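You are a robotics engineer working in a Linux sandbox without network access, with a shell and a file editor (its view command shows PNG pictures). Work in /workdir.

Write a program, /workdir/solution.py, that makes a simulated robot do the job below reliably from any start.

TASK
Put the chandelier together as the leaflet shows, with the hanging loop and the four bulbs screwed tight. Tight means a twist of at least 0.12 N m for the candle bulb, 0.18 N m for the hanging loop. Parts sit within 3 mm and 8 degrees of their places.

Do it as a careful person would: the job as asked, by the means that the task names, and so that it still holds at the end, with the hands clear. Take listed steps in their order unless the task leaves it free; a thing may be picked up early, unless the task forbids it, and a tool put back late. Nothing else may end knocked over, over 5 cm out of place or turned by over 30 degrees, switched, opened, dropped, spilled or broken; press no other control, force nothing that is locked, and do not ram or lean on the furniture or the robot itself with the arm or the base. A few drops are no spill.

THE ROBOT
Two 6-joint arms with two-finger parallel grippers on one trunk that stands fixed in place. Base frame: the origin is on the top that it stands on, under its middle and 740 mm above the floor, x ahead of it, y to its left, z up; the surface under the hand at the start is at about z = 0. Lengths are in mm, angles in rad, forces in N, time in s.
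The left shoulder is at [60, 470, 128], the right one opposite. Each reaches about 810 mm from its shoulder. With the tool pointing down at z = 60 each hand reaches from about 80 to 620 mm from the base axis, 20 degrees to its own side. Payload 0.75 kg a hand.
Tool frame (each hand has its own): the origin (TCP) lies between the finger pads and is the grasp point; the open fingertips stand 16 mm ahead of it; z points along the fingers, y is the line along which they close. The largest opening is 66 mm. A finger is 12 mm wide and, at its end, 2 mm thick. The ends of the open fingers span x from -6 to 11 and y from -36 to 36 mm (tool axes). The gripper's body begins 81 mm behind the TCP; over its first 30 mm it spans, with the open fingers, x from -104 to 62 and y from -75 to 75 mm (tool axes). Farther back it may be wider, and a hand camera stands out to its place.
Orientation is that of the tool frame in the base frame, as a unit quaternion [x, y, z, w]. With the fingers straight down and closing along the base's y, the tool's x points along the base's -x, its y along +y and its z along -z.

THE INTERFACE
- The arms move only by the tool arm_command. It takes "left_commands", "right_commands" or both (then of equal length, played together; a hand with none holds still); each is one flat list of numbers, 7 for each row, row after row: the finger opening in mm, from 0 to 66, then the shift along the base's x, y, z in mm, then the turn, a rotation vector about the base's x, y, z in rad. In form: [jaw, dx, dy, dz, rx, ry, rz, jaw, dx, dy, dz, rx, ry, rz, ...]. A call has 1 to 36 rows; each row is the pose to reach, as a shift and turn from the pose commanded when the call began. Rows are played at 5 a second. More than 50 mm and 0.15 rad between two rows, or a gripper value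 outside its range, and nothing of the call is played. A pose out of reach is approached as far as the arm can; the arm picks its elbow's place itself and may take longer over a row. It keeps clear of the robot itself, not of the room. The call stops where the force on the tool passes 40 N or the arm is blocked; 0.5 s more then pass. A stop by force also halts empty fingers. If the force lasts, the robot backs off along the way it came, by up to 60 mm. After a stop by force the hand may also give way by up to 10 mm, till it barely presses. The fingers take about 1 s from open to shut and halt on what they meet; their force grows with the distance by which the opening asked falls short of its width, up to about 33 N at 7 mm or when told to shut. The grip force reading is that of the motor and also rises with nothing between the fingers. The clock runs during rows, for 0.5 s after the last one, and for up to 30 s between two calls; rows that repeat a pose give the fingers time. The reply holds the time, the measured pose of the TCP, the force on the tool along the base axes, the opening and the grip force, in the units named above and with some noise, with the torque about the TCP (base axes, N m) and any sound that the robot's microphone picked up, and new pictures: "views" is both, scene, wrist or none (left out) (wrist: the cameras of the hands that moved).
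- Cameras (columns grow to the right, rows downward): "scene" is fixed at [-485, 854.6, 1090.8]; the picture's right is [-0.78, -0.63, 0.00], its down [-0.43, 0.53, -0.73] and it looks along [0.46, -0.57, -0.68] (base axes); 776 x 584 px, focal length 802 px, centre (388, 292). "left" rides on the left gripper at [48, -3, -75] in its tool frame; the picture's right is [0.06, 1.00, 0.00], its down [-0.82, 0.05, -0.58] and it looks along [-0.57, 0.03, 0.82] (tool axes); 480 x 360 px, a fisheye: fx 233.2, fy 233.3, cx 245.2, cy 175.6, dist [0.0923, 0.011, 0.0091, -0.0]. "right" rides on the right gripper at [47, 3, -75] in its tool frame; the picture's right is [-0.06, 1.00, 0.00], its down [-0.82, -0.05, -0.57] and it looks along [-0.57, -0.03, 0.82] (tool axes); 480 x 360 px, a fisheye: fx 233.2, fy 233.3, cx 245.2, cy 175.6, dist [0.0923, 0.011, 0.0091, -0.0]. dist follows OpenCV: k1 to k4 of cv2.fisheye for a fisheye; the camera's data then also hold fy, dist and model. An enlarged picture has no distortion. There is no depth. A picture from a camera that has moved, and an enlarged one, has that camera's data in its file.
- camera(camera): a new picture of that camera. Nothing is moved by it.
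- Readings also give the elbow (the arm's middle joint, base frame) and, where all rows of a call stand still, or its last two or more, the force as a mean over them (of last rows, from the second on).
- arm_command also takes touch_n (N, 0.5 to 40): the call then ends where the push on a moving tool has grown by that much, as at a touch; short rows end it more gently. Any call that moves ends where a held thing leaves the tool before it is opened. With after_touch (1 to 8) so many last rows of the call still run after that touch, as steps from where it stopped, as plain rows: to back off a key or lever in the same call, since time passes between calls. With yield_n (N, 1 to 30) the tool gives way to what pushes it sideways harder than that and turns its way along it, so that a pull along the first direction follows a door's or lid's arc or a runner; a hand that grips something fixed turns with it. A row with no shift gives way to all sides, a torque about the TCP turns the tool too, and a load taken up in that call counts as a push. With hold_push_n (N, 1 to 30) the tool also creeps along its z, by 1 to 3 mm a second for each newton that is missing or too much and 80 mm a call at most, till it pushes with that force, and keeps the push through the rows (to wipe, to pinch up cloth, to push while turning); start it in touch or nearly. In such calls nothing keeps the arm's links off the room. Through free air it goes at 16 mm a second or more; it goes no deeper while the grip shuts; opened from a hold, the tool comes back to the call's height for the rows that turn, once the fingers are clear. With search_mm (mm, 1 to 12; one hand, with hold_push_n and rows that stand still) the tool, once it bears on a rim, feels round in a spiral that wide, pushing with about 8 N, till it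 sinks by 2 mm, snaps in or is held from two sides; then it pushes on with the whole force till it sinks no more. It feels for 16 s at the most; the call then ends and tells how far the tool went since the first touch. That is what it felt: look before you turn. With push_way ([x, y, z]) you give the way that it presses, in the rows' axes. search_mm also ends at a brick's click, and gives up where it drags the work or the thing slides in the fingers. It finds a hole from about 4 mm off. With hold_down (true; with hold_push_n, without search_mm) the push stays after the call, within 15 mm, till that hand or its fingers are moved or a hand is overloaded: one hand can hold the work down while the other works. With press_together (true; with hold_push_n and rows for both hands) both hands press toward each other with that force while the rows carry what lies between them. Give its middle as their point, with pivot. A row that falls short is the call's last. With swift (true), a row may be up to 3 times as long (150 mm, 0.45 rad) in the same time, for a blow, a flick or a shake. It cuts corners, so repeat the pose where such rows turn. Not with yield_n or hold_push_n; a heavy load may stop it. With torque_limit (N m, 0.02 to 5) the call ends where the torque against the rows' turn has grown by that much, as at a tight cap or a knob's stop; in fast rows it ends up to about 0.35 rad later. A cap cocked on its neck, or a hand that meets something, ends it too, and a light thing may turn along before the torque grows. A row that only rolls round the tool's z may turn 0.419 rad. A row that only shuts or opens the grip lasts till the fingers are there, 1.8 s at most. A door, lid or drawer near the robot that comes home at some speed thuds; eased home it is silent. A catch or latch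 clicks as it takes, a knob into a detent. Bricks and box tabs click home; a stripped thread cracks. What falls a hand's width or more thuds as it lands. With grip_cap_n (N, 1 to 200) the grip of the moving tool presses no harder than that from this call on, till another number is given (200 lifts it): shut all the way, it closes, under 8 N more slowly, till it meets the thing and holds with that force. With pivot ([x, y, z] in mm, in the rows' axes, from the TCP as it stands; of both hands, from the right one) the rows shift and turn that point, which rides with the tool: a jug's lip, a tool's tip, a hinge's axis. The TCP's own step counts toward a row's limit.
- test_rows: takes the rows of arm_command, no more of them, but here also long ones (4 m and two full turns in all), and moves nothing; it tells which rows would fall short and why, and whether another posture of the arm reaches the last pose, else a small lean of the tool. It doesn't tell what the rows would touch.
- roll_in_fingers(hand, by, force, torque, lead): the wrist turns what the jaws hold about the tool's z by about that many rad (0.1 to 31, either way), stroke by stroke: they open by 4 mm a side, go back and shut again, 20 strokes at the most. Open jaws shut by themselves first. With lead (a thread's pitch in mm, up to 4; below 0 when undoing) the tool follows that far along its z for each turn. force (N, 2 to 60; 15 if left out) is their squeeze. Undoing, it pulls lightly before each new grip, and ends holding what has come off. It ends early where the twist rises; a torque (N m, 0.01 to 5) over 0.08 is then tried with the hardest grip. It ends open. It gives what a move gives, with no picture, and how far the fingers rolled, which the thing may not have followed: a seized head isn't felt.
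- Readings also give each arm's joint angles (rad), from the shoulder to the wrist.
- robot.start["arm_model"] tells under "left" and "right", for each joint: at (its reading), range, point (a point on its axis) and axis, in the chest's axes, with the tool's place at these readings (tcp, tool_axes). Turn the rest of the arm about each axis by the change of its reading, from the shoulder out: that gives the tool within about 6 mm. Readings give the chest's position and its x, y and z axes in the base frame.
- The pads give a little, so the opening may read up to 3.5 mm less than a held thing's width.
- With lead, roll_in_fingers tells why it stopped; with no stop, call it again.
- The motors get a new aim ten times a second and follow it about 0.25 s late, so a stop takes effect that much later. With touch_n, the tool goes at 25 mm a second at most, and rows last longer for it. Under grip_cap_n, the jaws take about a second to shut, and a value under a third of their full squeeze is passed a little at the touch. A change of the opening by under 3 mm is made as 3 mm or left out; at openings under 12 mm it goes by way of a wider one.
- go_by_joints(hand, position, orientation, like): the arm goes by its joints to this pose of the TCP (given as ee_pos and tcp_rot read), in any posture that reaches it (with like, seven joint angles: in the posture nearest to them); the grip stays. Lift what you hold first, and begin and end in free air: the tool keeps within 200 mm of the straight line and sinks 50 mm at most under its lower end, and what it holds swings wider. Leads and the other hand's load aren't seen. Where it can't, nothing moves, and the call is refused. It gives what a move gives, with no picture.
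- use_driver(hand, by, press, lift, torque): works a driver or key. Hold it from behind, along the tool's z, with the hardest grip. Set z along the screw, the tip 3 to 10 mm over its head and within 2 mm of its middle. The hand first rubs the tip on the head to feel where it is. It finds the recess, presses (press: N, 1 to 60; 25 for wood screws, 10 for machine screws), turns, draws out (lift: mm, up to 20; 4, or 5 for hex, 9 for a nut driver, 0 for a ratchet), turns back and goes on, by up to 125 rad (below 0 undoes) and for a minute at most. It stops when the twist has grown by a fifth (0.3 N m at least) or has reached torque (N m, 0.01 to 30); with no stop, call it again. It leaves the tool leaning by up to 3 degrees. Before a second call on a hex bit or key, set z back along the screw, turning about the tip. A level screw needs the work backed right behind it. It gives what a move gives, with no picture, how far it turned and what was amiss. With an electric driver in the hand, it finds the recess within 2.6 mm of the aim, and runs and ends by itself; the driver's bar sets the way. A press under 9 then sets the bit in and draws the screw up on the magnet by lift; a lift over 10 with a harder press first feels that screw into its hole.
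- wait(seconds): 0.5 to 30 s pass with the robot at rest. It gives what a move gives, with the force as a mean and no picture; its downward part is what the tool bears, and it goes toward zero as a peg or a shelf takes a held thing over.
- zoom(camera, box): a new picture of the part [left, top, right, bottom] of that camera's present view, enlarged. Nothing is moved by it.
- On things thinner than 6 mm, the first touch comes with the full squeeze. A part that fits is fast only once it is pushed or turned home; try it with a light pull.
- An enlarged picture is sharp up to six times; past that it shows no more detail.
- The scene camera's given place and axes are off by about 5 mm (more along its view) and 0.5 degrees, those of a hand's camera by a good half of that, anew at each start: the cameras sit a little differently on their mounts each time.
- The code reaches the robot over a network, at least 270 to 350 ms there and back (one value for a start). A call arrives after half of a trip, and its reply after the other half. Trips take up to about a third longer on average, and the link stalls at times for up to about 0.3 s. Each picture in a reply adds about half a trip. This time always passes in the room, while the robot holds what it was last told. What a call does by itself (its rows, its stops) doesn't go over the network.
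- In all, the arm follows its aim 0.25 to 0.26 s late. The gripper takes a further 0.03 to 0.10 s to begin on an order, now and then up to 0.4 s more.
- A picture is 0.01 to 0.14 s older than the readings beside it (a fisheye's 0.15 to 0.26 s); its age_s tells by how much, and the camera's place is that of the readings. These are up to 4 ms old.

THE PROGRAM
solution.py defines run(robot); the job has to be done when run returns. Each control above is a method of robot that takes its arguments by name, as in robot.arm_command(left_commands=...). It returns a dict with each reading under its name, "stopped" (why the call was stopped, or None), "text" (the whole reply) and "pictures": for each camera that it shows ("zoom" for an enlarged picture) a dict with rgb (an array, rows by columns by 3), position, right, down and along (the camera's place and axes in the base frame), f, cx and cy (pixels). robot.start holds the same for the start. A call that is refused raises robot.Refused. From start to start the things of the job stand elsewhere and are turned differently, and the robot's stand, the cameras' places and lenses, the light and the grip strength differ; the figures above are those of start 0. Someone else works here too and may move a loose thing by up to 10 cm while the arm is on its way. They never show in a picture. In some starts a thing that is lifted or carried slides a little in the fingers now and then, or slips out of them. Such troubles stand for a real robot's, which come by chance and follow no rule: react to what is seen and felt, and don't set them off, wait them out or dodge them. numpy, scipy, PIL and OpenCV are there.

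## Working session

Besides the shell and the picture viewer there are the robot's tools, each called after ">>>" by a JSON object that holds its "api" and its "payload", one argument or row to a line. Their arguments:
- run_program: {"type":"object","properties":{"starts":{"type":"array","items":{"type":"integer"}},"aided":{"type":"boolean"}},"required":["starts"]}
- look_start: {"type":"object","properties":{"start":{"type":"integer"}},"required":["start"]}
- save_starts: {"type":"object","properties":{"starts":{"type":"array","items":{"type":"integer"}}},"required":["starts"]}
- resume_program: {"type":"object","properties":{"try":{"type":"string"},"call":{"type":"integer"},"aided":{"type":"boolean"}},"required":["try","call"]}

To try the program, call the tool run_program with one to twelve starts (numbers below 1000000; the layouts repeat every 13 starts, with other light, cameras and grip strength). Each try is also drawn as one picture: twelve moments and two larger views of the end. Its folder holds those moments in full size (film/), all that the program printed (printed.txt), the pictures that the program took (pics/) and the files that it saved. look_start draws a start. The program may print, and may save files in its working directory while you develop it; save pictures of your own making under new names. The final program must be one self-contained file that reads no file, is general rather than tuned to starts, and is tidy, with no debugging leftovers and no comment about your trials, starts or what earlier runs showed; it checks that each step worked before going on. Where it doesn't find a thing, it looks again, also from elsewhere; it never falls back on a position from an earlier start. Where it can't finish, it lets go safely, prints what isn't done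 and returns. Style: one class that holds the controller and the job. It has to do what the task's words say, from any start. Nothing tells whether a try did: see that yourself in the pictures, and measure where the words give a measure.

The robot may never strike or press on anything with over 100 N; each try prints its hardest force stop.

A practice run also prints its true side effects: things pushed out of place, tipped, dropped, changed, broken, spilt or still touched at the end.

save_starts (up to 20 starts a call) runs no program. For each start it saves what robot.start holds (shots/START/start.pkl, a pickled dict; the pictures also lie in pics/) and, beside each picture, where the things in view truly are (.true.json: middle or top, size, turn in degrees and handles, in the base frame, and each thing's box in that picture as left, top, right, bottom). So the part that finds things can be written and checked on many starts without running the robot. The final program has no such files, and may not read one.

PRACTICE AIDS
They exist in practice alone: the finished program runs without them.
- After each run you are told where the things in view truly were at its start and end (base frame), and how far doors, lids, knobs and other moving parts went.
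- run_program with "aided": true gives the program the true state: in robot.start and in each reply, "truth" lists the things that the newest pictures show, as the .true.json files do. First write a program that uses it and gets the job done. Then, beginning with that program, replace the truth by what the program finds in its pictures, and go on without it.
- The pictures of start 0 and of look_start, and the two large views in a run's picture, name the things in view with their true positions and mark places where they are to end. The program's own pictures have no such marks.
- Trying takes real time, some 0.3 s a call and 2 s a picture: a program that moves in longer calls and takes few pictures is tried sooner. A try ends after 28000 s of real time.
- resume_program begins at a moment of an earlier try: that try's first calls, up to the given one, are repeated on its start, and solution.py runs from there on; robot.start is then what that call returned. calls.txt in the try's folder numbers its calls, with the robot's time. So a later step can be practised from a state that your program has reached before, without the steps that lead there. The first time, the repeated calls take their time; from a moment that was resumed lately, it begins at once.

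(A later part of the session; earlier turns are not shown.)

```bash
cd /workdir && cat src/p3_pictures.py src/p4_const.py
```

```text
# ---------------------------------------------------------------- Pictures

def above(value, limit, width):
    """A soft threshold that goes from 0 to 1 within 'width' on either side of the limit."""
    return np.clip(0.5 + (value - limit) / (2 * width), 0, 1)


def lens(data):
    """The lens of a picture, with the camera's pose as the robot reads it."""
    axes = Rotation.from_matrix(np.column_stack([data["right"], data["down"], data["along"]])).as_matrix()
    return Record(pose=pose(data["position"], axes), size=np.array(data["rgb"].shape[1::-1]),
                  focal=np.array([data["f"], data.get("fy", data["f"])], float),
                  centre=np.array([data["cx"], data["cy"]]) - 0.5,
                  bend=np.r_[data["dist"][::-1], 1] if data.get("model") == "fisheye" else None)


def project(picture, points):
    local = (np.asarray(points, float) - picture.pose[:3, 3]) @ picture.pose[:3, :3]
    if picture.bend is None:
        return local[..., :2] / np.maximum(local[..., 2:], 1e-3) * picture.focal + picture.centre
    off = np.maximum(np.linalg.norm(local[..., :2], axis=-1, keepdims=True), 1e-9)
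    angle = np.arctan2(off, local[..., 2:])
    bent = angle * np.polyval(picture.bend, np.minimum(angle, 1.4) ** 2)
    return local[..., :2] / off * bent * picture.focal + picture.centre


def ground(picture, pixels, height=0.0):
    """Where the rays of these pixels meet a level plane."""
    flat = (np.asarray(pixels, float) - picture.centre) / picture.focal
    if picture.bend is not None:
        bent = angle = np.maximum(np.linalg.norm(flat, axis=-1, keepdims=True), 1e-9)
        for _ in range(8):
            angle = bent / np.polyval(picture.bend, angle ** 2)
        flat = flat / bent * np.tan(angle)
    rays = np.concatenate([flat, np.ones_like(flat[..., :1])], -1) @ picture.pose[:3, :3].T
    return picture.pose[:3, 3] + rays * (height - picture.pose[2, 3]) / np.minimum(rays[..., 2:], -1e-3)


def inside(picture, pixels, margin=4):
    return ((pixels >= margin) & (pixels <= picture.size - 1 - margin)).all(-1)


def in_workspace(points):
    return (points[..., 0] > -60) & (points[..., 0] < 480) & (np.abs(points[..., 1]) < 560)


def sample(image, pixels):
    flat = np.asarray(pixels, np.float32).reshape(-1, 2)
    block = np.resize(flat, (len(flat) // 1024 + 1, 1024, 2))
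    values = cv2.remap(image, block, None, cv2.INTER_LINEAR, borderMode=cv2.BORDER_REPLICATE)
    return values.reshape(-1, *image.shape[2:])[:len(flat)].reshape(*pixels.shape[:-1], *image.shape[2:])


def sort_colours(picture, rgb, wood):
    """Gives the picture a map of each material. Colours are taken relative to the table's wood,
    which is looked for near the colour it had before; that colour is returned."""
    rgb = np.asarray(rgb, np.float32)
    picture.tones = np.sqrt(cv2.GaussianBlur(rgb, (0, 0), 0.7) + 8) * 16
    logs = np.log(cv2.GaussianBlur(rgb, (0, 0), 0.9) + 12)
    colour = np.dstack([logs[..., 0] - logs[..., 1], logs[..., 1] - logs[..., 2], logs[..., 1]])
    grid = np.mgrid[2:picture.size[0]:6, 2:picture.size[1]:6].reshape(2, -1).T
    samples = colour[grid[:, 1], grid[:, 0]][in_workspace(ground(picture, grid))]
    wood, widths = (np.array([0.19, 0.33, 5.0]), (0.12, 0.07, 0.04)) if wood is None else (wood, (0.06, 0.04))
    for width in widths:
        alike = (np.abs(samples - wood) < [width, 2 * width, 0.7]).all(1)
        if alike.sum() > 200:
            wood = np.median(samples[alike], axis=0)
    red, yellow, light = np.moveaxis(colour - wood.astype(np.float32), -1, 0)
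    pure_red, pure_yellow = red + 0.11 * light, yellow + 0.35 * light
    lit, pale = above(light, -1.15, 0.2), above(-pure_red, 0.04, 0.02) * above(red, -0.24, 0.04)
    picture.materials = {
        "black": above(-light, 0.95, 0.3) * above(-yellow, -0.8, 0.2),
        "brass": above(pure_yellow, 0.3, 0.18) * lit * above(0.06 * yellow - red, -0.17, 0.04),
        "cream": pale * lit * above(pure_yellow, -0.15, 0.05),
        "white": pale * above(light, -0.5, 0.2) * above(-pure_yellow, 0.09, 0.04),
        "teal": above(-red, 0.17, 0.08) * above(yellow - 0.3 * red, -0.36, 0.06) * above(-light, -0.05, 0.15),
        "brown": (above(pure_red - 0.04 * yellow, 0.07, 0.03) * above(light, -1.45, 0.2)
                  * above(-pure_yellow, -0.65, 0.2)),
    }
    return wood


def edge_points(picture, material, points, normals, outer):
    """Edge points with their pixels, their normals in the picture, and their 'gain': how many
    pixels each moves along that normal for a millimetre along each base axis."""
    pixels = project(picture, points)
    slopes = np.stack([project(picture, points + 0.05 * axis) - pixels for axis in np.eye(3)], 1) / 0.05
    across = np.linalg.solve(slopes.transpose(0, 2, 1) @ slopes + 1e-9 * np.eye(2),
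                             slopes.transpose(0, 2, 1) @ normals[..., None])[..., 0]
    scale = 1 / np.maximum(np.linalg.norm(across, axis=1, keepdims=True), 1e-9)
    return Record(material=material, points=points, pixels=pixels, normals=across * scale,
                  gains=normals * scale, outer=outer)


def piece_edges(picture, piece, place, hidden=None, spacing=2.5):
    """The edges of a piece at this place. Those for which hidden(points) holds are left out."""
    eye = apply(inverse(place), picture.pose[:3, 3])
    spacing *= np.linalg.norm(eye - piece.middle) / picture.focal[0]
    points, normals, outer = outline(piece, eye, spacing)
    points, normals = apply(place, points), normals @ place[:3, :3].T
    seen = np.ones(len(points), bool) if hidden is None else inside(picture, project(picture, points)) & ~hidden(points)
    edges = edge_points(picture, piece.material, points[seen], normals[seen], outer[seen])
    edges.in_view = (seen & outer).sum() / max(outer.sum(), 1)
    return edges


def finger_edges(picture, tool, side, opening):
    corners, points, normals = apply(tool, finger_outline(side, opening)), [], []
    for start, count in ((0, 14), (2, 6), (3, 14)):
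        way = corners[start + 1] - corners[start]
        points.append(corners[start] + (np.arange(count)[:, None] + 0.8) / (count + 0.6) * way)
        normals.append(side * unit(np.cross(points[-1] - picture.pose[:3, 3], way)))
    points, normals = np.vstack(points), np.vstack(normals)
    seen = inside(picture, project(picture, points))
    return edge_points(picture, "black", points[seen], normals[seen], np.ones(seen.sum(), bool))


def across_edges(image, edges, reach):
    """The image along each edge's normal, pixel by pixel, smoothed along the edge."""
    line = edges.pixels[:, None] + np.arange(-reach, reach + 1)[:, None] * edges.normals[:, None]
    aside = edges.normals[:, None, ::-1] * [1.2, -1.2]
    return sum(sample(image, line + k * aside) for k in (-1, 0, 1)) / 3


def measure(picture, edges, reach):
    """Looks for the edges up to 'reach' pixels from where they are expected. Gives the share of the
    outline that was found, and the normal equations for a twist about the edges' middle."""
    span, rows = int(reach * 1.42) + 4, np.arange(len(edges.pixels))
    tones = across_edges(picture.tones, edges, span + 1)
    slope = np.linalg.norm(tones[:, 2:] - tones[:, :-2], axis=-1) / 2
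    material = across_edges(picture.materials[edges.material], edges, span + 3)
    within, beyond = np.maximum(material[:, 1:-5], material[:, 2:-4]), (material[:, 5:-1] + material[:, 6:]) / 2
    deeper = maximum_filter1d(material, 7, axis=1, origin=3)[:, 2:-4]
    likeness = np.where(edges.outer[:, None], np.clip(np.maximum(within, 0.6 * deeper) - beyond, 0, 1),
                        0.6 * np.maximum(within, beyond))
    evidence = slope / (slope + 4) * (0.2 + 0.8 * likeness)

    steps = np.arange(-reach, reach + 0.1, 0.5 if reach < 4 else 1)
    shifts = np.stack(np.meshgrid(steps, steps), -1).reshape(-1, 2)
    part, whole = np.modf(shifts @ edges.normals.T + span)
    scores = (evidence[rows, whole.astype(int)] * (1 - part) + evidence[rows, whole.astype(int) + 1] * part).mean(1)
    shift = shifts[np.argmax(scores * (1 - 0.15 * (shifts ** 2).sum(1) / reach ** 2))]

    before, here, after = slope[:, :-2], slope[:, 1:-1], slope[:, 2:]
    offsets = np.arange(1 - span, span) + np.clip((after - before) / np.maximum(4 * here - 2 * (before + after), 1e-6),
                                                  -0.5, 0.5)
    merit = np.where((here > before) & (here >= after), evidence[:, 1:-1], 0)
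    merit = merit * np.exp(-0.35 * (offsets - (edges.normals @ shift)[:, None]) ** 2)
    offsets, merit = offsets[rows, merit.argmax(1)], merit.max(1)
    trust = np.clip((merit - 0.08) / 0.4, 0, 1) * np.where(edges.outer, 1, 0.4)
    for _ in range(3):
        weights = trust / (1 + ((offsets - edges.normals @ shift) / 0.7) ** 2)
        weighted = edges.normals.T * weights
        shift = np.linalg.solve(weighted @ edges.normals + 0.1 * np.eye(2), weighted @ offsets + 0.1 * shift)
    found = (np.abs(offsets - edges.normals @ shift) < 1.2) & (merit > 0.25)

    # All edges of a piece share errors: of its model, and of how far its colour bleeds outward.
    middle = edges.points.mean(0)
    pixel = np.linalg.norm(middle - picture.pose[:3, 3]) / picture.focal[0]
    shared = np.diag(np.r_[[0.05 + 0.12 * pixel] * 3, [0.012] * 3, 0.25 + 0.08 / pixel] ** 2)
    design = np.column_stack([edges.gains, np.cross(edges.points - middle, edges.gains), edges.outer])
    weighted = design.T * weights / 0.5 ** 2
    discount = np.linalg.inv(np.eye(7) + weighted @ design @ shared)
    return Record(share=np.average(found, weights=1 + edges.outer), middle=middle, shift=shift,
                  matrix=(discount @ weighted @ design)[:6, :6], vector=(discount @ weighted @ offsets)[:6])


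def presence(picture, piece, stance, tile=40):
    """For each pixel, how well the piece fits with its middle there when it stands in this stance."""
    material, scores = picture.materials[piece.material], np.zeros(picture.size[::-1], np.float32)
    middle = apply(stance, piece.middle)
    for left, top in np.mgrid[:picture.size[0]:tile, :picture.size[1]:tile].reshape(2, -1).T:
        pixel = np.array([left, top]) + tile // 2
        spot = ground(picture, pixel, middle[2])
        distance = np.linalg.norm(spot - picture.pose[:3, 3])
        if not in_workspace(spot) or distance < 2.5 * piece.size or distance > 4 * picture.focal[0]:
            continue
        edges = piece_edges(picture, piece, pose(spot - middle) @ stance)
        pixels, normals = edges.pixels[edges.outer] - pixel, edges.normals[edges.outer]
        half, depth = int(np.abs(pixels).max()) + 8, max(1.5, 1.5 * picture.focal[0] / distance)
        if half > 240 or depth > 7:
            continue
        kernel = np.zeros((2 * half + 1, 2 * half + 1), np.float32)
        for sign in (-1, 1):
            columns, rows = np.round(pixels + sign * depth * normals + half).astype(int).T
            np.add.at(kernel, (rows, columns), -sign / len(pixels))
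        first, last = np.maximum([top - half, left - half], 0), np.array([top, left]) + tile + half
        patch = cv2.filter2D(material[first[0]:last[0], first[1]:last[1]], -1, kernel, borderType=cv2.BORDER_CONSTANT)
        scores[top:top + tile, left:left + tile] = patch[top - first[0]:, left - first[1]:][:tile, :tile]
    return scores


def peaks(scores, least):
    """The pixels of the local maxima, best first."""
    rows, columns = np.nonzero((scores > least) & (scores == cv2.dilate(scores, np.ones((11, 11)))))
    return np.column_stack([columns, rows])[np.argsort(-scores[rows, columns])]


def find_frame(picture):
    """The pose of the frame that best explains the picture's hub and posts, and its score."""
    step = 3
    grid = np.mgrid[-60:480:step, -400:400:step, 0:1].astype(float)[..., 0].transpose(1, 2, 0)
    maps = []
    for piece in PIECES["frame"][:2]:
        pixels = project(picture, grid + piece.middle)
        maps.append(sample(presence(picture, piece, np.eye(4)), pixels) * inside(picture, pixels))
    hub, post = [(scores + 2 * cv2.dilate(scores, np.ones((5, 5)))) / 3 for scores in maps]
    best = (0, None)
    for heading in np.radians(np.arange(-45, 45, 2)):
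        shifts = [np.round(-turn(heading * UP)[:2] @ place[:3, 3] / step).astype(int) for place in POSTS]
        scores = (2 * hub + sum(np.roll(post, shift, axis=(0, 1)) for shift in shifts)) / 6
        if scores.max() > best[0]:
            best = scores.max(), pose(grid.reshape(-1, 3)[scores.argmax()], turn(heading * UP))
    return best


# ---------------------------------------------------------------- The robot

OPEN = 66.0
REACH = 580.0
HEADINGS = np.radians(np.arange(0, 360, 10))
WANDER = 0.002
SLACK = np.array([5.0, 8.0, 7.0, 1.5, 1.5, 3.0]) / 1000
SCATTER = np.array([2.5, 4.0, 3.5, 2.0, 2.0, 2.5]) / 1000
LEANS = (0.0, 0.15, 0.3, 0.4, 0.5, 0.6, -0.2, -0.35, -0.5)

# Balls (x, y, z, radius) that fill the hand, in the tool's axes; a finger's y counts from its face.
FINGER_BALLS = np.array([(0, 1.5, 13.5, 2.5), (5, 1.5, 13.5, 2.5), (-3, 3.5, 3, 4), (7, 3.5, 3, 4), (-6, 6, -10, 6),
                         (9, 6, -10, 6), (-9, 10, -30, 10), (12, 10, -30, 10), (-13, 14, -57, 15), (16, 14, -57, 15)])
HAND_BALLS = np.array([*[(x, y, -97, 17) for x in (-15, 15) for y in (-60, -30, 0, 30, 60)], (47, 0, -88, 17),
                       (-80, 0, -108, 28), (-50, 0, -120, 25), (0, 0, -130, 38), (0, 0, -170, 35), (0, 0, -200, 35)])

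# Upright cylinders (x, y, radius, top) around the robot's leaning mast.
MAST = [(0, 0, 47, 60), (-8, 0, 40, 140), (-35, 0, 28, 230), (-65, 0, 28, 330), (-95, 0, 28, 430)]


class Setback(Exception):
    """A step did not work."""
```

```bash
cd /workdir && cat src/p5_estimate.py
```

```text
class Assembler:
    """The controller and the job."""

    def __init__(self, robot):
        self.robot = robot
        self.spread = np.zeros((0, 0))
        self.bodies = []
        self.arms = [self.new_arm(name) for name in ("left", "right")]
        self.frame = self.new_body("frame")
        self.parts = [self.new_body(kind) for kind, count in COUNTS.items() for _ in range(count)]
        self.read(robot.start)

    # ------------------------------------------------------------ What is known, and how well

    def new_slot(self, deviations):
        slot = slice(len(self.spread), len(self.spread) + len(deviations))
        self.spread = np.pad(self.spread, (0, len(deviations)))
        self.spread[slot, slot] = np.diag(np.square(deviations))
        return slot

    def new_body(self, kind, parent=None, place=None, deviations=(0,) * 6):
        """A rigid thing. Its pose is relative to its parent, and None while it is not found."""
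        self.bodies.append(Record(kind=kind, parent=parent, pose=place, slot=self.new_slot(deviations),
                                  seen=0, in_view=0))
        return self.bodies[-1]

    def new_arm(self, name):
        """An arm. Its errors are six lasting joint offsets, six passing ones, and its foot's shift."""
        start, used = self.robot.start, [0, 1, 3, 4, 5, 6]
        model, chest = start["arm_model"][name], np.array(start["chest position"])
        arm = Record(kind="hand", name=name, used=used, at=np.array(model["at"])[used],
                     limits=np.array(model["range"])[used], points=np.array(model["point"])[used] + chest,
                     axes=unit(np.array(model["axis"])[used]),
                     home=pose(model["tcp"] + chest, Rotation.from_matrix(np.transpose(model["tool_axes"])).as_matrix()),
                     errors=np.zeros(15), slot=self.new_slot([0.035] * 6 + [WANDER] * 6 + [3] * 3),
                     order=OPEN, load=None, wood=None, slack=SLACK.copy(), lag=np.r_[np.zeros(12), 0.02, 0.02],
                     lag_spread=np.diag(np.r_[3, 3, 6, [0.015] * 3, 2 * SCATTER, 0.01, 0.01] ** 2))
        arm.aim, arm.joints, arm.joints_seen = arm.home, arm.at, arm.at
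        self.learn_lag(arm, arm.at)
        arm.lens = lens(start["pictures"][name])
        arm.mount = inverse(arm.home) @ arm.lens.pose
        arm.camera = self.new_body("camera", arm, arm.mount, [3] * 3 + [0.006] * 3)
        return arm

    def read(self, reply):
        for arm in self.arms:
            joints = np.array(reply[arm.name + "_joint angles"])[arm.used]
            tool, jacobian, _ = forward(arm, joints)
            lever = jacobian[:3]
            arm.joints = joints + lever.T @ np.linalg.solve(lever @ lever.T + 300 ** 2 * np.eye(3),
                                                            reply[arm.name + "_ee_pos"] - tool[:3, 3])
            arm.opening = reply[arm.name + "_gripper_width"]
        return reply

    def locate(self, body):
        """A body's pose in the base frame, and the twist that each entry of the state gives it."""
        change = np.zeros((6, len(self.spread)))
        if body is None:
            return np.eye(4), change
        if body.kind == "hand":
            tool, jacobian, _ = forward(body, body.joints + body.errors[:6] + body.errors[6:12])
            change[:, body.slot] = np.hstack([jacobian, jacobian, np.eye(6, 3)])
            return pose(body.errors[12:]) @ tool, change
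        parent, parent_change = self.locate(body.parent)
        place = parent @ body.pose
        change[:, body.slot] = np.kron(np.eye(2), parent[:3, :3])
        return place, change + carry(place[:3, 3] - parent[:3, 3]) @ parent_change

    def where(self, body):
        return self.locate(body)[0]

    def known(self):
        return [body for body in [self.frame, *self.parts] if body.pose is not None]

    def correct(self, step):
        for arm in self.arms:
            arm.errors = arm.errors + step[arm.slot]
        for body in self.bodies:
            if body.pose is not None:
                body.pose = nudged(body.pose, step[body.slot])

    def doubt(self, body, deviations):
        self.spread[body.slot, body.slot] += np.diag(np.square(deviations))

    def assume(self, body, parent, place, deviations):
        """Puts a body at a pose relative to a parent and forgets what was known of it."""
        body.parent, body.pose = parent, place
        self.spread[body.slot], self.spread[:, body.slot] = 0, 0
        self.doubt(body, deviations)

    def let_errors_wander(self, arm):
        """The passing errors of the joints fade as the arm moves, and new ones take their place."""
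        moved, arm.joints_seen = np.abs(arm.joints - arm.joints_seen), arm.joints
        kept = np.exp(-moved.max() / 1.5) * (1 - 0.03 * np.minimum(moved / 0.002, 1))
        index = np.arange(6, 12) + arm.slot.start
        arm.errors[6:12] *= kept
        self.spread[index] *= kept[:, None]
        self.spread[:, index] *= kept
        self.spread[index, index] += (1 - kept ** 2) * WANDER ** 2

    # ------------------------------------------------------------ Seeing

    def take_picture(self, arm, target=None, radius=None):
        """A picture from this hand; with a target, an enlarged one of that radius around it."""
        if target is None:
            data = self.robot.camera(camera=arm.name)["pictures"][arm.name]
        else:
            view = arm.lens
            view.pose = self.where(arm.camera)
            half = np.clip(radius * view.focal[0] / np.linalg.norm(target - view.pose[:3, 3]), 45, 175)
            middle = np.clip(project(view, target), half, view.size - half)
            data = self.robot.zoom(camera=arm.name, box=[int(v) for v in (*middle - half, *middle + half)])
            data = data["pictures"]["zoom"]
        picture = lens(data)
        arm.joints = solve(arm, picture.pose @ inverse(arm.mount), arm.joints)
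        self.let_errors_wander(arm)
        picture.arm, picture.pose = arm, self.where(arm.camera)
        arm.wood = sort_colours(picture, data["rgb"], arm.wood)
        return picture

    def hidden(self, picture, pieces, own, points):
        """Which of the points are hidden by the fingers, or by a piece other than their own."""
        arm, eye = picture.arm, picture.pose[:3, 3]
        to_tool = arm.camera.pose @ inverse(picture.pose)
        hidden, rays = behind_fingers(apply(to_tool, points), apply(to_tool, eye), arm.opening), unit(points - eye)
        for entry in pieces:
            if entry is not own:
                near = ~hidden & (np.linalg.norm(np.cross(rays, entry.middle - eye), axis=1) < entry.piece.size)
                if near.any():
                    hidden[near] = hides(entry.piece, apply(entry.back, points[near]), apply(entry.back, eye))
        return hidden

    def pieces_in_view(self, picture):
        pieces = []
        for body in self.known():
            whole, change = self.locate(body)
            for piece in PIECES[body.kind]:
                place = whole @ piece.place
                middle = apply(place, piece.middle)
                depth = (middle - picture.pose[:3, 3]) @ picture.pose[:3, 2]
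                if depth > 10 and inside(picture, project(picture, middle), -piece.size * picture.focal[0] / depth):
                    pieces.append(Record(body=body, piece=piece, place=place, back=inverse(place), middle=middle,
                                         origin=whole[:3, 3], change=change))
        return pieces

    def observe(self, picture, spread, reach):
        """Measures each piece that should be in the picture, as far around as its place is in doubt."""
        arm = picture.arm
        picture.pose, camera_change = self.locate(arm.camera)
        eye, pieces = picture.pose[:3, 3], self.pieces_in_view(picture)
        wanted = [(entry.body, entry.origin, entry.change,
                   piece_edges(picture, entry.piece, entry.place, lambda p: self.hidden(picture, pieces, entry, p)))
                  for entry in pieces if entry.piece.material]
        if arm.load is None:
            tool, change = self.locate(arm)
            wanted += [(arm, tool[:3, 3], change, finger_edges(picture, tool, side, arm.opening)) for side in (-1, 1)]
        fits = []
        for body, origin, change, edges in wanted:
            if edges.outer.sum() >= 8:
                middle = edges.points.mean(0)
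                link = carry(middle - origin) @ change - carry(middle - eye) @ camera_change
                doubt = np.sqrt(((edges.gains @ link[:3] @ spread @ link[:3].T) * edges.gains).sum(1).max())
                fit = measure(picture, edges, int(np.clip(3 * doubt + 1, 2, reach)))
                fit.body, fit.link, fit.edges = body, link, edges
                fits.append(fit)
        return fits

    def weigh(self, fits, moved):
        """The step of the state that best agrees with the fits, leaving odd ones aside, and the
        spread after it. 'moved' is how far the state has already gone for this picture."""
        step = np.zeros(len(moved))
        for tolerance in (600, 150, 40, 10):
            matrix, vector = np.zeros_like(self.spread), np.zeros(len(moved))
            for fit in fits:
                rest = fit.vector - fit.matrix @ fit.link @ step
                weight = 1.0
                if step.any():
                    weight = 1 / (1 + rest @ np.linalg.solve(fit.matrix + 1e-6 * np.eye(6), rest) / tolerance)
                matrix += weight * fit.link.T @ fit.matrix @ fit.link
                vector += weight * fit.link.T @ fit.vector
            spread = np.linalg.solve(np.eye(len(moved)) + self.spread @ matrix, self.spread)
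            step = spread @ (vector + matrix @ moved) - moved
        return step, (spread + spread.T) / 2

    def match(self, picture, guess=None, reach=24):
        """Corrects the state by a picture, and notes for each body how well it was seen.
        A guess (body, pose) tells where in the picture the search is to begin."""
        moved, spread = np.zeros(len(self.spread)), self.spread
        if guess:
            (place, change), (camera, camera_change) = self.locate(guess[0]), self.locate(picture.arm.camera)
            matrix = np.diag([1, 1, 0.1, 100, 100, 2000])
            fit = Record(matrix=matrix, vector=matrix @ difference(guess[1], place),
                         link=change - carry(place[:3, 3] - camera[:3, 3]) @ camera_change)
            moved = self.weigh([fit], moved)[0]
            self.correct(moved)
        for turn_number in range(7):
            fits = self.observe(picture, spread + self.spread * 0.1 ** turn_number, max(3, reach >> turn_number))
            step, spread = self.weigh([fit for fit in fits if fit.share > 0.3], moved)
            self.correct(step)
            moved += step
            if turn_number and all(np.abs(fit.edges.gains @ fit.link[:3] @ step).max() < 0.5 for fit in fits):
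                break
        self.spread, picture.pose = spread, self.where(picture.arm.camera)
        for body in self.known():
            own = [fit for fit in fits if fit.body is body]
            counts = np.array([fit.edges.outer.sum() for fit in own])
            body.seen = counts @ [fit.share * (np.abs(fit.shift).max() < 2.5) for fit in own] / max(counts.sum(), 1)
            body.in_view = max([fit.edges.in_view for fit in own], default=0)
        return fits

    def look(self, arm, target=None, radius=None):
        picture = self.take_picture(arm, target, radius)
        self.match(picture)
        return picture

    def candidates(self, picture, kind, height=0.0):
        """Free places where the picture shows a part of this kind standing, as (score, pose), best first."""
        piece, pieces, found = PIECES[kind][0], self.pieces_in_view(picture), []
        scores = presence(picture, piece, pose(height * UP))
        for pixel in peaks(scores, 0.3)[:12]:
            place = pose(ground(picture, pixel, height + piece.middle[2]) - piece.middle)
            if any(np.linalg.norm((entry.middle - place[:3, 3])[:2]) < 24 for entry in pieces):
                continue
            edges = piece_edges(picture, piece, place, lambda p: self.hidden(picture, pieces, None, p))
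            if edges.in_view > 0.6:
                found.append((scores[pixel[1], pixel[0]] * measure(picture, edges, 3).share, place))
        return sorted(found, key=lambda entry: -entry[0])
```

```bash
cd /workdir && cat src/p6_motion.py
```

```text
    # ------------------------------------------------------------ Moving

    def readings_for(self, arm, tool, near):
        """What the joints will read when the tool truly has this pose."""
        errors = arm.errors[:6] + arm.errors[6:12]
        return solve(arm, pose(-arm.errors[12:]) @ tool, near + errors) - errors

    def stretch(self, arm, tool):
        """The way from the shoulder to the wrist when the tool has this pose."""
        wrist = apply(tool @ inverse(arm.home), arm.points[4])
        return wrist - arm.errors[12:] - arm.points[1]

    def posture(self, arm, tool):
        """The joint readings for a pose of the tool, or None if the arm cannot take it with ease."""
        stretch = self.stretch(arm, tool)
        if np.linalg.norm(stretch) > REACH or np.linalg.norm(stretch[:2]) < 90:
            return None
        before = self.stretch(arm, arm.home)
        swing = np.arctan2(stretch[1], stretch[0]) - np.arctan2(before[1], before[0])
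        joints = np.array([arm.at[0] + swing * arm.axes[0, 2], 0, 1.5, 0, 1.4, 0])
        reached, jacobian, _ = forward(arm, joints)
        joints[5] = difference(tool, reached)[3:] @ jacobian[3:, 5]
        joints = self.readings_for(arm, tool, joints)
        joints[5] = (joints[5] + np.pi) % (2 * np.pi) - np.pi
        free = (joints > arm.limits[:, 0] + 0.15).all() and (joints < arm.limits[:, 1] - 0.15).all()
        return joints if free and abs(joints[3]) < 1.3 and joints[4] > 0.35 else None

    def lag_terms(self, arm, joints):
        """How far each joint rests from its command is linear in the arm's 'lag': an offset of the
        commanded pose, a drift of each joint, and the sag of shoulder and elbow."""
        tool, jacobian, _ = forward(arm, joints)
        offset = np.linalg.solve(jacobian, block_diag(np.eye(3), tool[:3, :3]))
        return np.hstack([offset, np.eye(6), np.diag(jacobian[2] / 500)[:, 1:3]])

    def command_for(self, arm, joints):
        return joints + self.lag_terms(arm, joints) @ arm.lag

    def learn_lag(self, arm, command):
        terms, noise = self.lag_terms(arm, arm.joints), np.diag(SCATTER ** 2)
        arm.lag_spread[6:12, 6:12] += 0.5 * noise
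        gain = arm.lag_spread @ terms.T @ np.linalg.inv(terms @ arm.lag_spread @ terms.T + noise)
        arm.lag = arm.lag + gain @ (command - self.command_for(arm, arm.joints))
        arm.lag_spread -= gain @ terms @ arm.lag_spread

    def rows(self, arm, aims):
        return {arm.name + "_commands": [float(v) for aim in aims for v in (arm.order, *difference(aim, arm.aim))]}

    def allowed(self, arm, tools):
        """Whether the robot would take these poses one after the other without coming near itself."""
        joints = [self.posture(arm, tool) for tool in tools]
        if any(angles is None for angles in joints):
            return False
        aims = [forward(arm, self.command_for(arm, angles))[0] for angles in joints]
        return "short" not in self.robot.test_rows(**self.rows(arm, aims))["text"]

    def send(self, arm, aims, **options):
        """Plays a row for each commanded pose, and more where the step would be too long."""
        steps = [step for start, goal in zip([arm.aim, *aims], aims) for step in line(start, goal, 45, 0.14)]
        for first in range(0, len(steps), 36):
            reply = self.read(self.robot.arm_command(**self.rows(arm, steps[first:first + 36]), **options))
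            arm.aim = steps[first:first + 36][-1]
            if "out of reach" in reply["text"]:
                reply["stopped"] = "out of reach"
            if reply["stopped"]:
                arm.aim = forward(arm, self.command_for(arm, arm.joints))[0]
                arm.lag_spread[:6, :6] += np.diag(np.square([3] * 3 + [0.01] * 3))
                break
        return reply

    def drive(self, arm, tools, learn=True, **options):
        """Takes the tool through these poses. Each joint is commanded past its friction in the way
        it goes, and at the end to the middle of that slack, where it stays put."""
        start = joints = anchor = arm.joints
        way, aims = np.zeros(6), []
        for tool in tools:
            joints = self.readings_for(arm, tool, joints)
            moving = np.abs(joints - anchor) > 0.001
            way, anchor = np.where(moving, np.sign(joints - anchor), way), np.where(moving, joints, anchor)
            command = self.command_for(arm, joints)
            aims.append(command + way * arm.slack)
        reply = self.send(arm, [forward(arm, aim)[0] for aim in [*aims, aims[-1], aims[-1], command]], **options)
        short = joints - arm.joints
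        if learn and not reply["stopped"] and np.abs(short).max() < 0.06:
            self.learn_lag(arm, command)
            if np.abs(joints - start).max() < 0.08:
                arm.slack = np.clip(arm.slack + 0.2 * way * short, 0.4 * SLACK, 2 * SLACK)
        return reply

    def slide(self, arm, goal, step=12, **options):
        """Moves the tool along a straight line."""
        return self.drive(arm, line(self.where(arm), goal, step), **options)

    def settle(self, arm, goal, tolerance=0.8, tries=6):
        """Brings the tool to rest at a pose, to within the tolerance sideways."""
        for _ in range(tries):
            miss = difference(goal, self.where(arm))
            if np.hypot(*miss[:2]) < tolerance and abs(miss[2]) < 2 * tolerance and np.linalg.norm(miss[3:]) < 0.02:
                break
            self.slide(arm, goal)

    def set_fingers(self, arm, opening, force=None, rows=6):
        arm.order = opening
        return self.send(arm, [arm.aim] * rows, **({"grip_cap_n": force} if force else {}))

    def obstacles(self, without=()):
        """Upright cylinders (x, y, radius, top) around all that stands on the table."""
        cylinders = list(MAST)
        for arm in self.arms:
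            cylinders += [(*arm.points[1, :2], 100, 22), (*arm.points[1, :2], 62, 160)]
        for body in self.known():
            if not any(body is other or body.parent is other for other in without):
                whole = self.where(body)
                for piece in PIECES[body.kind]:
                    rims = apply(whole @ piece.place, piece.rims)
                    middle = rims.mean(0)
                    cylinders.append((*middle[:2], np.linalg.norm((rims - middle)[:, :2], axis=1).max(), rims[:, 2].max()))
        return np.array(cylinders)

    def gaps(self, tool, opening, cylinders, load=None):
        """How far each ball of the hand, and of its load, is from the nearest obstacle."""
        fingers = FINGER_BALLS + [0, opening / 2, 0, 0]
        balls = np.vstack([fingers, fingers * [1, -1, 1, 1], HAND_BALLS])
        if load is not None:
            rims = np.vstack([apply(load.pose @ piece.place, piece.rims) for piece in PIECES[load.kind]])
            balls = np.vstack([balls, np.column_stack([rims, np.zeros(len(rims))])])
        points = apply(tool, balls[:, :3])
        aside = np.linalg.norm(points[:, None, :2] - cylinders[:, :2], axis=-1) - cylinders[:, 2]
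        over = points[:, 2:] - cylinders[:, 3]
        gaps = np.hypot(np.maximum(aside, 0), np.maximum(over, 0)) + np.minimum(np.maximum(aside, over), 0)
        return np.minimum(gaps.min(1), self.leaflet_gaps(points)) - balls[:, 3]

    def leaflet_gaps(self, points):
        return np.full(len(points), 500.0)

    def route(self, arm, goal, joints, height):
        """Poses that rise to a height, as far as the arm reaches, cross over and sink to the goal."""
        start = self.where(arm)
        span = np.linalg.norm((goal - start)[:2, 3])
        count = int(max(span / 24, np.abs(joints - arm.joints).max() / 0.085)) + 3
        shares = (1 - np.cos(np.linspace(0, np.pi, count + 1))) / 2
        level = []
        for share in shares:
            between = arm.joints + share * (joints - arm.joints) + arm.errors[:6] + arm.errors[6:12]
            tool = pose(start[:3, 3] + share * (goal - start)[:3, 3], forward(arm, between)[0][:3, :3])
            stretch = self.stretch(arm, tool)
            room = np.sqrt(max((REACH + 10) ** 2 - stretch[:2] @ stretch[:2], 0)) - stretch[2]
            level.append(raised(tool, np.clip(height - tool[2, 3], 0, max(room, 0))))
        return line(start, level[0], 20)[:-1], level, line(level[-1], goal, 16)

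    def travel(self, arm, goal):
        """Goes to a pose by the lowest route that keeps well clear of everything."""
        joints = self.posture(arm, goal)
        if joints is None:
            raise Setback(f"the {arm.name} arm cannot reach {goal[:3, 3].round()}")
        cylinders, routes = self.obstacles([arm]), []
        for height in range(90, 340, 30):
            up, across, down = self.route(arm, goal, joints, height)
            gap = min(self.gaps(tool, arm.opening, cylinders, arm.load).min() for tool in across)
            routes.append((min(round(gap), 35), -height, up + across + down))
            if gap >= 35:
                break
        reply = self.drive(arm, max(routes, key=lambda entry: entry[:2])[2])
        if reply["stopped"]:
            raise Setback(f"the {arm.name} arm was stopped on its way: {reply['stopped']}")

    def azimuth(self, arm, point):
        return np.arctan2(*(point - arm.points[1])[1::-1])

    def view_pose(self, arm, target, distance, swing=0.0, lean=0.0):
        """A pose of the tool from which its camera sees the target just beyond the fingertips."""
        axes, eye = hand_axes(self.azimuth(arm, target) + swing, lean), arm.mount[:3, 3]
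        return pose(target - axes @ (eye + distance * unit(40 * UP - eye)), axes)
```

```bash
cd /workdir && cat src/p7_survey.py src/p8_handle.py
```

```text
    # ------------------------------------------------------------ Finding things

    def look_at_frame(self, arm):
        """Finds the frame in a new picture, wherever it stands. Tells whether it was there."""
        picture = self.take_picture(arm)
        score, place = find_frame(picture)
        if score < 0.25:
            return False
        if self.frame.pose is None:
            self.assume(self.frame, None, place, [40, 40, 0.3, 0.002, 0.002, 0.2])
        quarters = round(difference(self.frame.pose, place)[5] / (np.pi / 2))
        self.match(picture, (self.frame, place @ pose(axes=turn(quarters * np.pi / 2 * UP))))
        return self.frame.seen > 0.5

    def spot_parts(self, picture):
        for part in self.parts:
            if part.pose is None:
                found = self.candidates(picture, part.kind, 6.0 if part.kind == "bulb" else 0.0)
                if found and found[0][0] > 0.4:
                    self.assume(part, None, found[0][1], [6, 6, 0.2, 0.002, 0.002, 0.002])

    # ------------------------------------------------------------ Planning

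    def grip_pose(self, kind, position, heading, lean):
        """The tool's pose when it grips a part of this kind that stands at this position."""
        axes, grip = hand_axes(heading, lean), GRIPS[kind]
        return pose(position + grip.height * UP - axes @ grip.point, axes)

    def crowding(self, arm, tool, opening, cylinders):
        """How poor a pose is, by its nearness to things and to the limits of the arm."""
        stretch = self.stretch(arm, tool)
        swing = abs(np.angle(-complex(*tool[:2, 0]) / complex(*stretch[:2])))
        if np.linalg.norm(stretch) > REACH - 2 or swing > 2.75:
            return np.inf
        gaps = self.gaps(tool, opening, cylinders)
        return (np.inf if gaps.min() < 0 else np.exp(-gaps / 7).sum() + 0.02 * swing ** 2
                + np.exp((np.linalg.norm(stretch) - REACH) / 15) + np.exp((150 - np.linalg.norm(stretch[:2])) / 25))

    def stances(self, arm, kind, position, lean, rise, opening, cylinders, headings=HEADINGS, slant=False):
        """The ways to grip a part at this position and 'rise' higher up, as (cost, heading), best first."""
        found = []
        for heading in headings:
            tool = self.grip_pose(kind, position, heading, lean)
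            cost = self.crowding(arm, drawn_back(tool, rise) if slant else raised(tool, rise), opening, cylinders)
            found.append((cost + self.crowding(arm, tool, opening, cylinders) if cost < np.inf else cost, heading))
        return sorted(entry for entry in found if entry[0] < np.inf)

    def grips(self, arm, part, lean):
        """The ways to pick a part up. The fingers have to pass on either side of the loop's ring."""
        place, headings, grip = self.where(part), HEADINGS, GRIPS[part.kind]
        if part.kind == "loop":
            headings = np.arctan2(place[1, 0], place[0, 0]) + np.linspace(-0.6, 0.6, 9) + np.c_[[0, np.pi]]
        return self.stances(arm, part.kind, place[:3, 3], lean, self.hover(part.kind), min(grip.width + 16, OPEN),
                            self.obstacles([part]), np.ravel(headings), lean < 0)

    def approach(self, plan, height):
        """The tool's pose at this height above its grip on the part. A hand that leans backward,
        to keep off the arm's own foot, comes in along its fingers."""
        tool = self.grip_pose(plan.part.kind, self.where(plan.part)[:3, 3], plan.heading, plan.lean)
        return drawn_back(tool, height) if plan.lean < 0 else raised(tool, height)

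    def hover(self, kind):
        """How far above its grip the hand waits for a look at a part."""
        return max(apply(piece.place, piece.rims)[:, 2].max() for piece in PIECES[kind]) - GRIPS[kind].height + 30

    def deliveries(self, arm, kind, seat, lean):
        """The ways to bring a part down onto a seat."""
        position = apply(self.where(seat.parent), seat.position)
        cylinders = self.obstacles()
        cylinders = cylinders[np.linalg.norm(cylinders[:, :2] - position[:2], axis=1) > 8]
        return self.stances(arm, kind, position + GRIPS[kind].drop * UP, lean,
                            seat.entry - seat.position[2] + 14 - GRIPS[kind].drop, min(GRIPS[kind].width + 8, OPEN), cylinders)

    def plan(self, parts, seat, leans=LEANS):
        """The best way to take one of these parts to a seat, or None."""
        plans = []
        for arm in self.arms:
            for lean in leans:
                for delivery, _ in self.deliveries(arm, parts[0].kind, seat, lean)[:1]:
                    plans += [Record(cost=cost + delivery + (1.5 if lean > 0 else 4) * lean ** 2, arm=arm, part=part,
                                     lean=lean, heading=heading)
                              for part in parts for cost, heading in self.grips(arm, part, lean)[:5]]
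        for plan in sorted(plans, key=lambda entry: entry.cost)[:40]:
            inward = pose(-3 * unit((self.where(plan.part)[:3, 3] - plan.arm.points[1]) * [1, 1, 0]))
            heights = np.linspace(self.hover(plan.part.kind), -3, 8)
            if self.allowed(plan.arm, [inward @ self.approach(plan, height) for height in heights]):
                return plan
        return None

    def free_spots(self, part):
        """Seats on the bare table, the roomiest and nearest first."""
        spots = np.mgrid[20:400:20, -400:401:20, 0:1].reshape(3, -1).T.astype(float)
        cylinders = self.obstacles([part])
        room = (np.linalg.norm(spots[:, None, :2] - cylinders[:, :2], axis=-1) - cylinders[:, 2]).min(1)
        feet = np.min([np.linalg.norm((spots - arm.points[1])[:, :2], axis=1) for arm in self.arms], axis=0)
        room = np.min([room, self.leaflet_gaps(spots), feet - 150], axis=0)
        order = np.argsort(0.03 * np.linalg.norm(spots - self.where(part)[:3, 3], axis=1) - np.minimum(room, 70))
        return [Record(parent=None, position=spots[k], entry=15.0) for k in order if room[k] > 40]

    # ------------------------------------------------------------ Handling

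    def pick(self, plan):
        arm, part, grip = plan.arm, plan.part, GRIPS[plan.part.kind]
        rise = self.hover(part.kind)
        arm.order = OPEN
        self.travel(arm, self.approach(plan, rise))
        self.doubt(part, [3, 3, 0, 0, 0, 0])
        self.look(arm, self.where(part)[:3, 3] + grip.height * UP, 90)
        arm.order = min(grip.width + 16, OPEN)
        self.settle(arm, self.approach(plan, rise - 12), 2)
        self.slide(arm, self.approach(plan, 6), 8)
        self.settle(arm, self.approach(plan, 0), 1.2)
        self.show(arm, self.approach(plan, 0), "at grip")
        self.set_fingers(arm, 0, grip.force, 8)
        self.take_hold(arm, part)
        tool = raised(self.where(arm), 4)
        self.drive(arm, [tool, *line(tool, drawn_back(tool, rise - 12) if plan.lean < 0 else raised(tool, 20), 6)])
        self.show(arm, None, "lifted")

    def take_hold(self, arm, part):
        """The fingers have centred the part between them."""
        held = inverse(self.where(arm)) @ self.where(part)
        axis, centre = held[:3, 2], apply(held, GRIPS[part.kind].height * UP)
        axes = turn(np.cross(axis, unit(axis * [1, 0, 1]))) @ held[:3, :3]
        held = pose(centre * [1, 0, 1] - GRIPS[part.kind].height * axes[:, 2], axes)
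        self.assume(part, arm, held, [1.5, 0.3, 1.5, 0.01, 0.04, 0.03 * (part.kind == "loop")])
        arm.load = part

    def carry_pose(self, arm, position, heading):
        """The tool's pose that holds its load upright at this position."""
        axis = arm.load.pose[:3, 2]
        axes = hand_axes(heading, np.arctan2(-axis[0], -axis[2]))
        axes = turn(np.cross(axes @ axis, UP)) @ axes
        return pose(position - axes @ arm.load.pose[:3, 3], axes)

    def let_go(self, arm, parent, deviations):
        part, place = arm.load, self.where(arm.load)
        self.set_fingers(arm, min(GRIPS[part.kind].width + 8, OPEN))
        self.assume(part, parent, inverse(self.where(parent)) @ place, deviations)
        arm.load = None

    def steady_frame(self, arm):
        """Grips a post, clear of where the other hand turns above the rod."""
        options, cylinders = [], self.obstacles()
        for post in POSTS:
            foot = (self.frame.pose @ post)[:3, 3]
            others = cylinders[np.linalg.norm(cylinders[:, :2] - foot[:2], axis=1) > 8]
            for lean in (0.4, -0.2, -0.4):
                for cost, heading in self.stances(arm, "post", foot, lean, 50, 44, others):
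                    balls = apply(inverse(self.frame.pose) @ self.grip_pose("post", foot, heading, lean), HAND_BALLS[:, :3])
                    gaps = np.hypot(np.maximum(np.hypot(*balls.T[:2]) - 110, 0), np.maximum(235 - balls[:, 2], 0))
                    options.append((cost + np.exp((25 + HAND_BALLS[:, 3] - gaps) / 10).sum(), post, heading, lean))
        if not options:
            raise Setback("no post of the frame can be held")
        _, post, heading, lean = min(options, key=lambda entry: entry[0])
        print("steady", _, post[:2, 3], heading, lean)

        def goal(height):
            return raised(self.grip_pose("post", (self.frame.pose @ post)[:3, 3], heading, lean), height)

        arm.order = 44
        self.travel(arm, goal(55))
        self.look(arm, goal(0)[:3, 3], 110)
        self.settle(arm, goal(45), 2)
        self.slide(arm, goal(0), 8)
        self.settle(arm, goal(0), 1.0)
        self.set_fingers(arm, 0, GRIPS["post"].force, 8)
```

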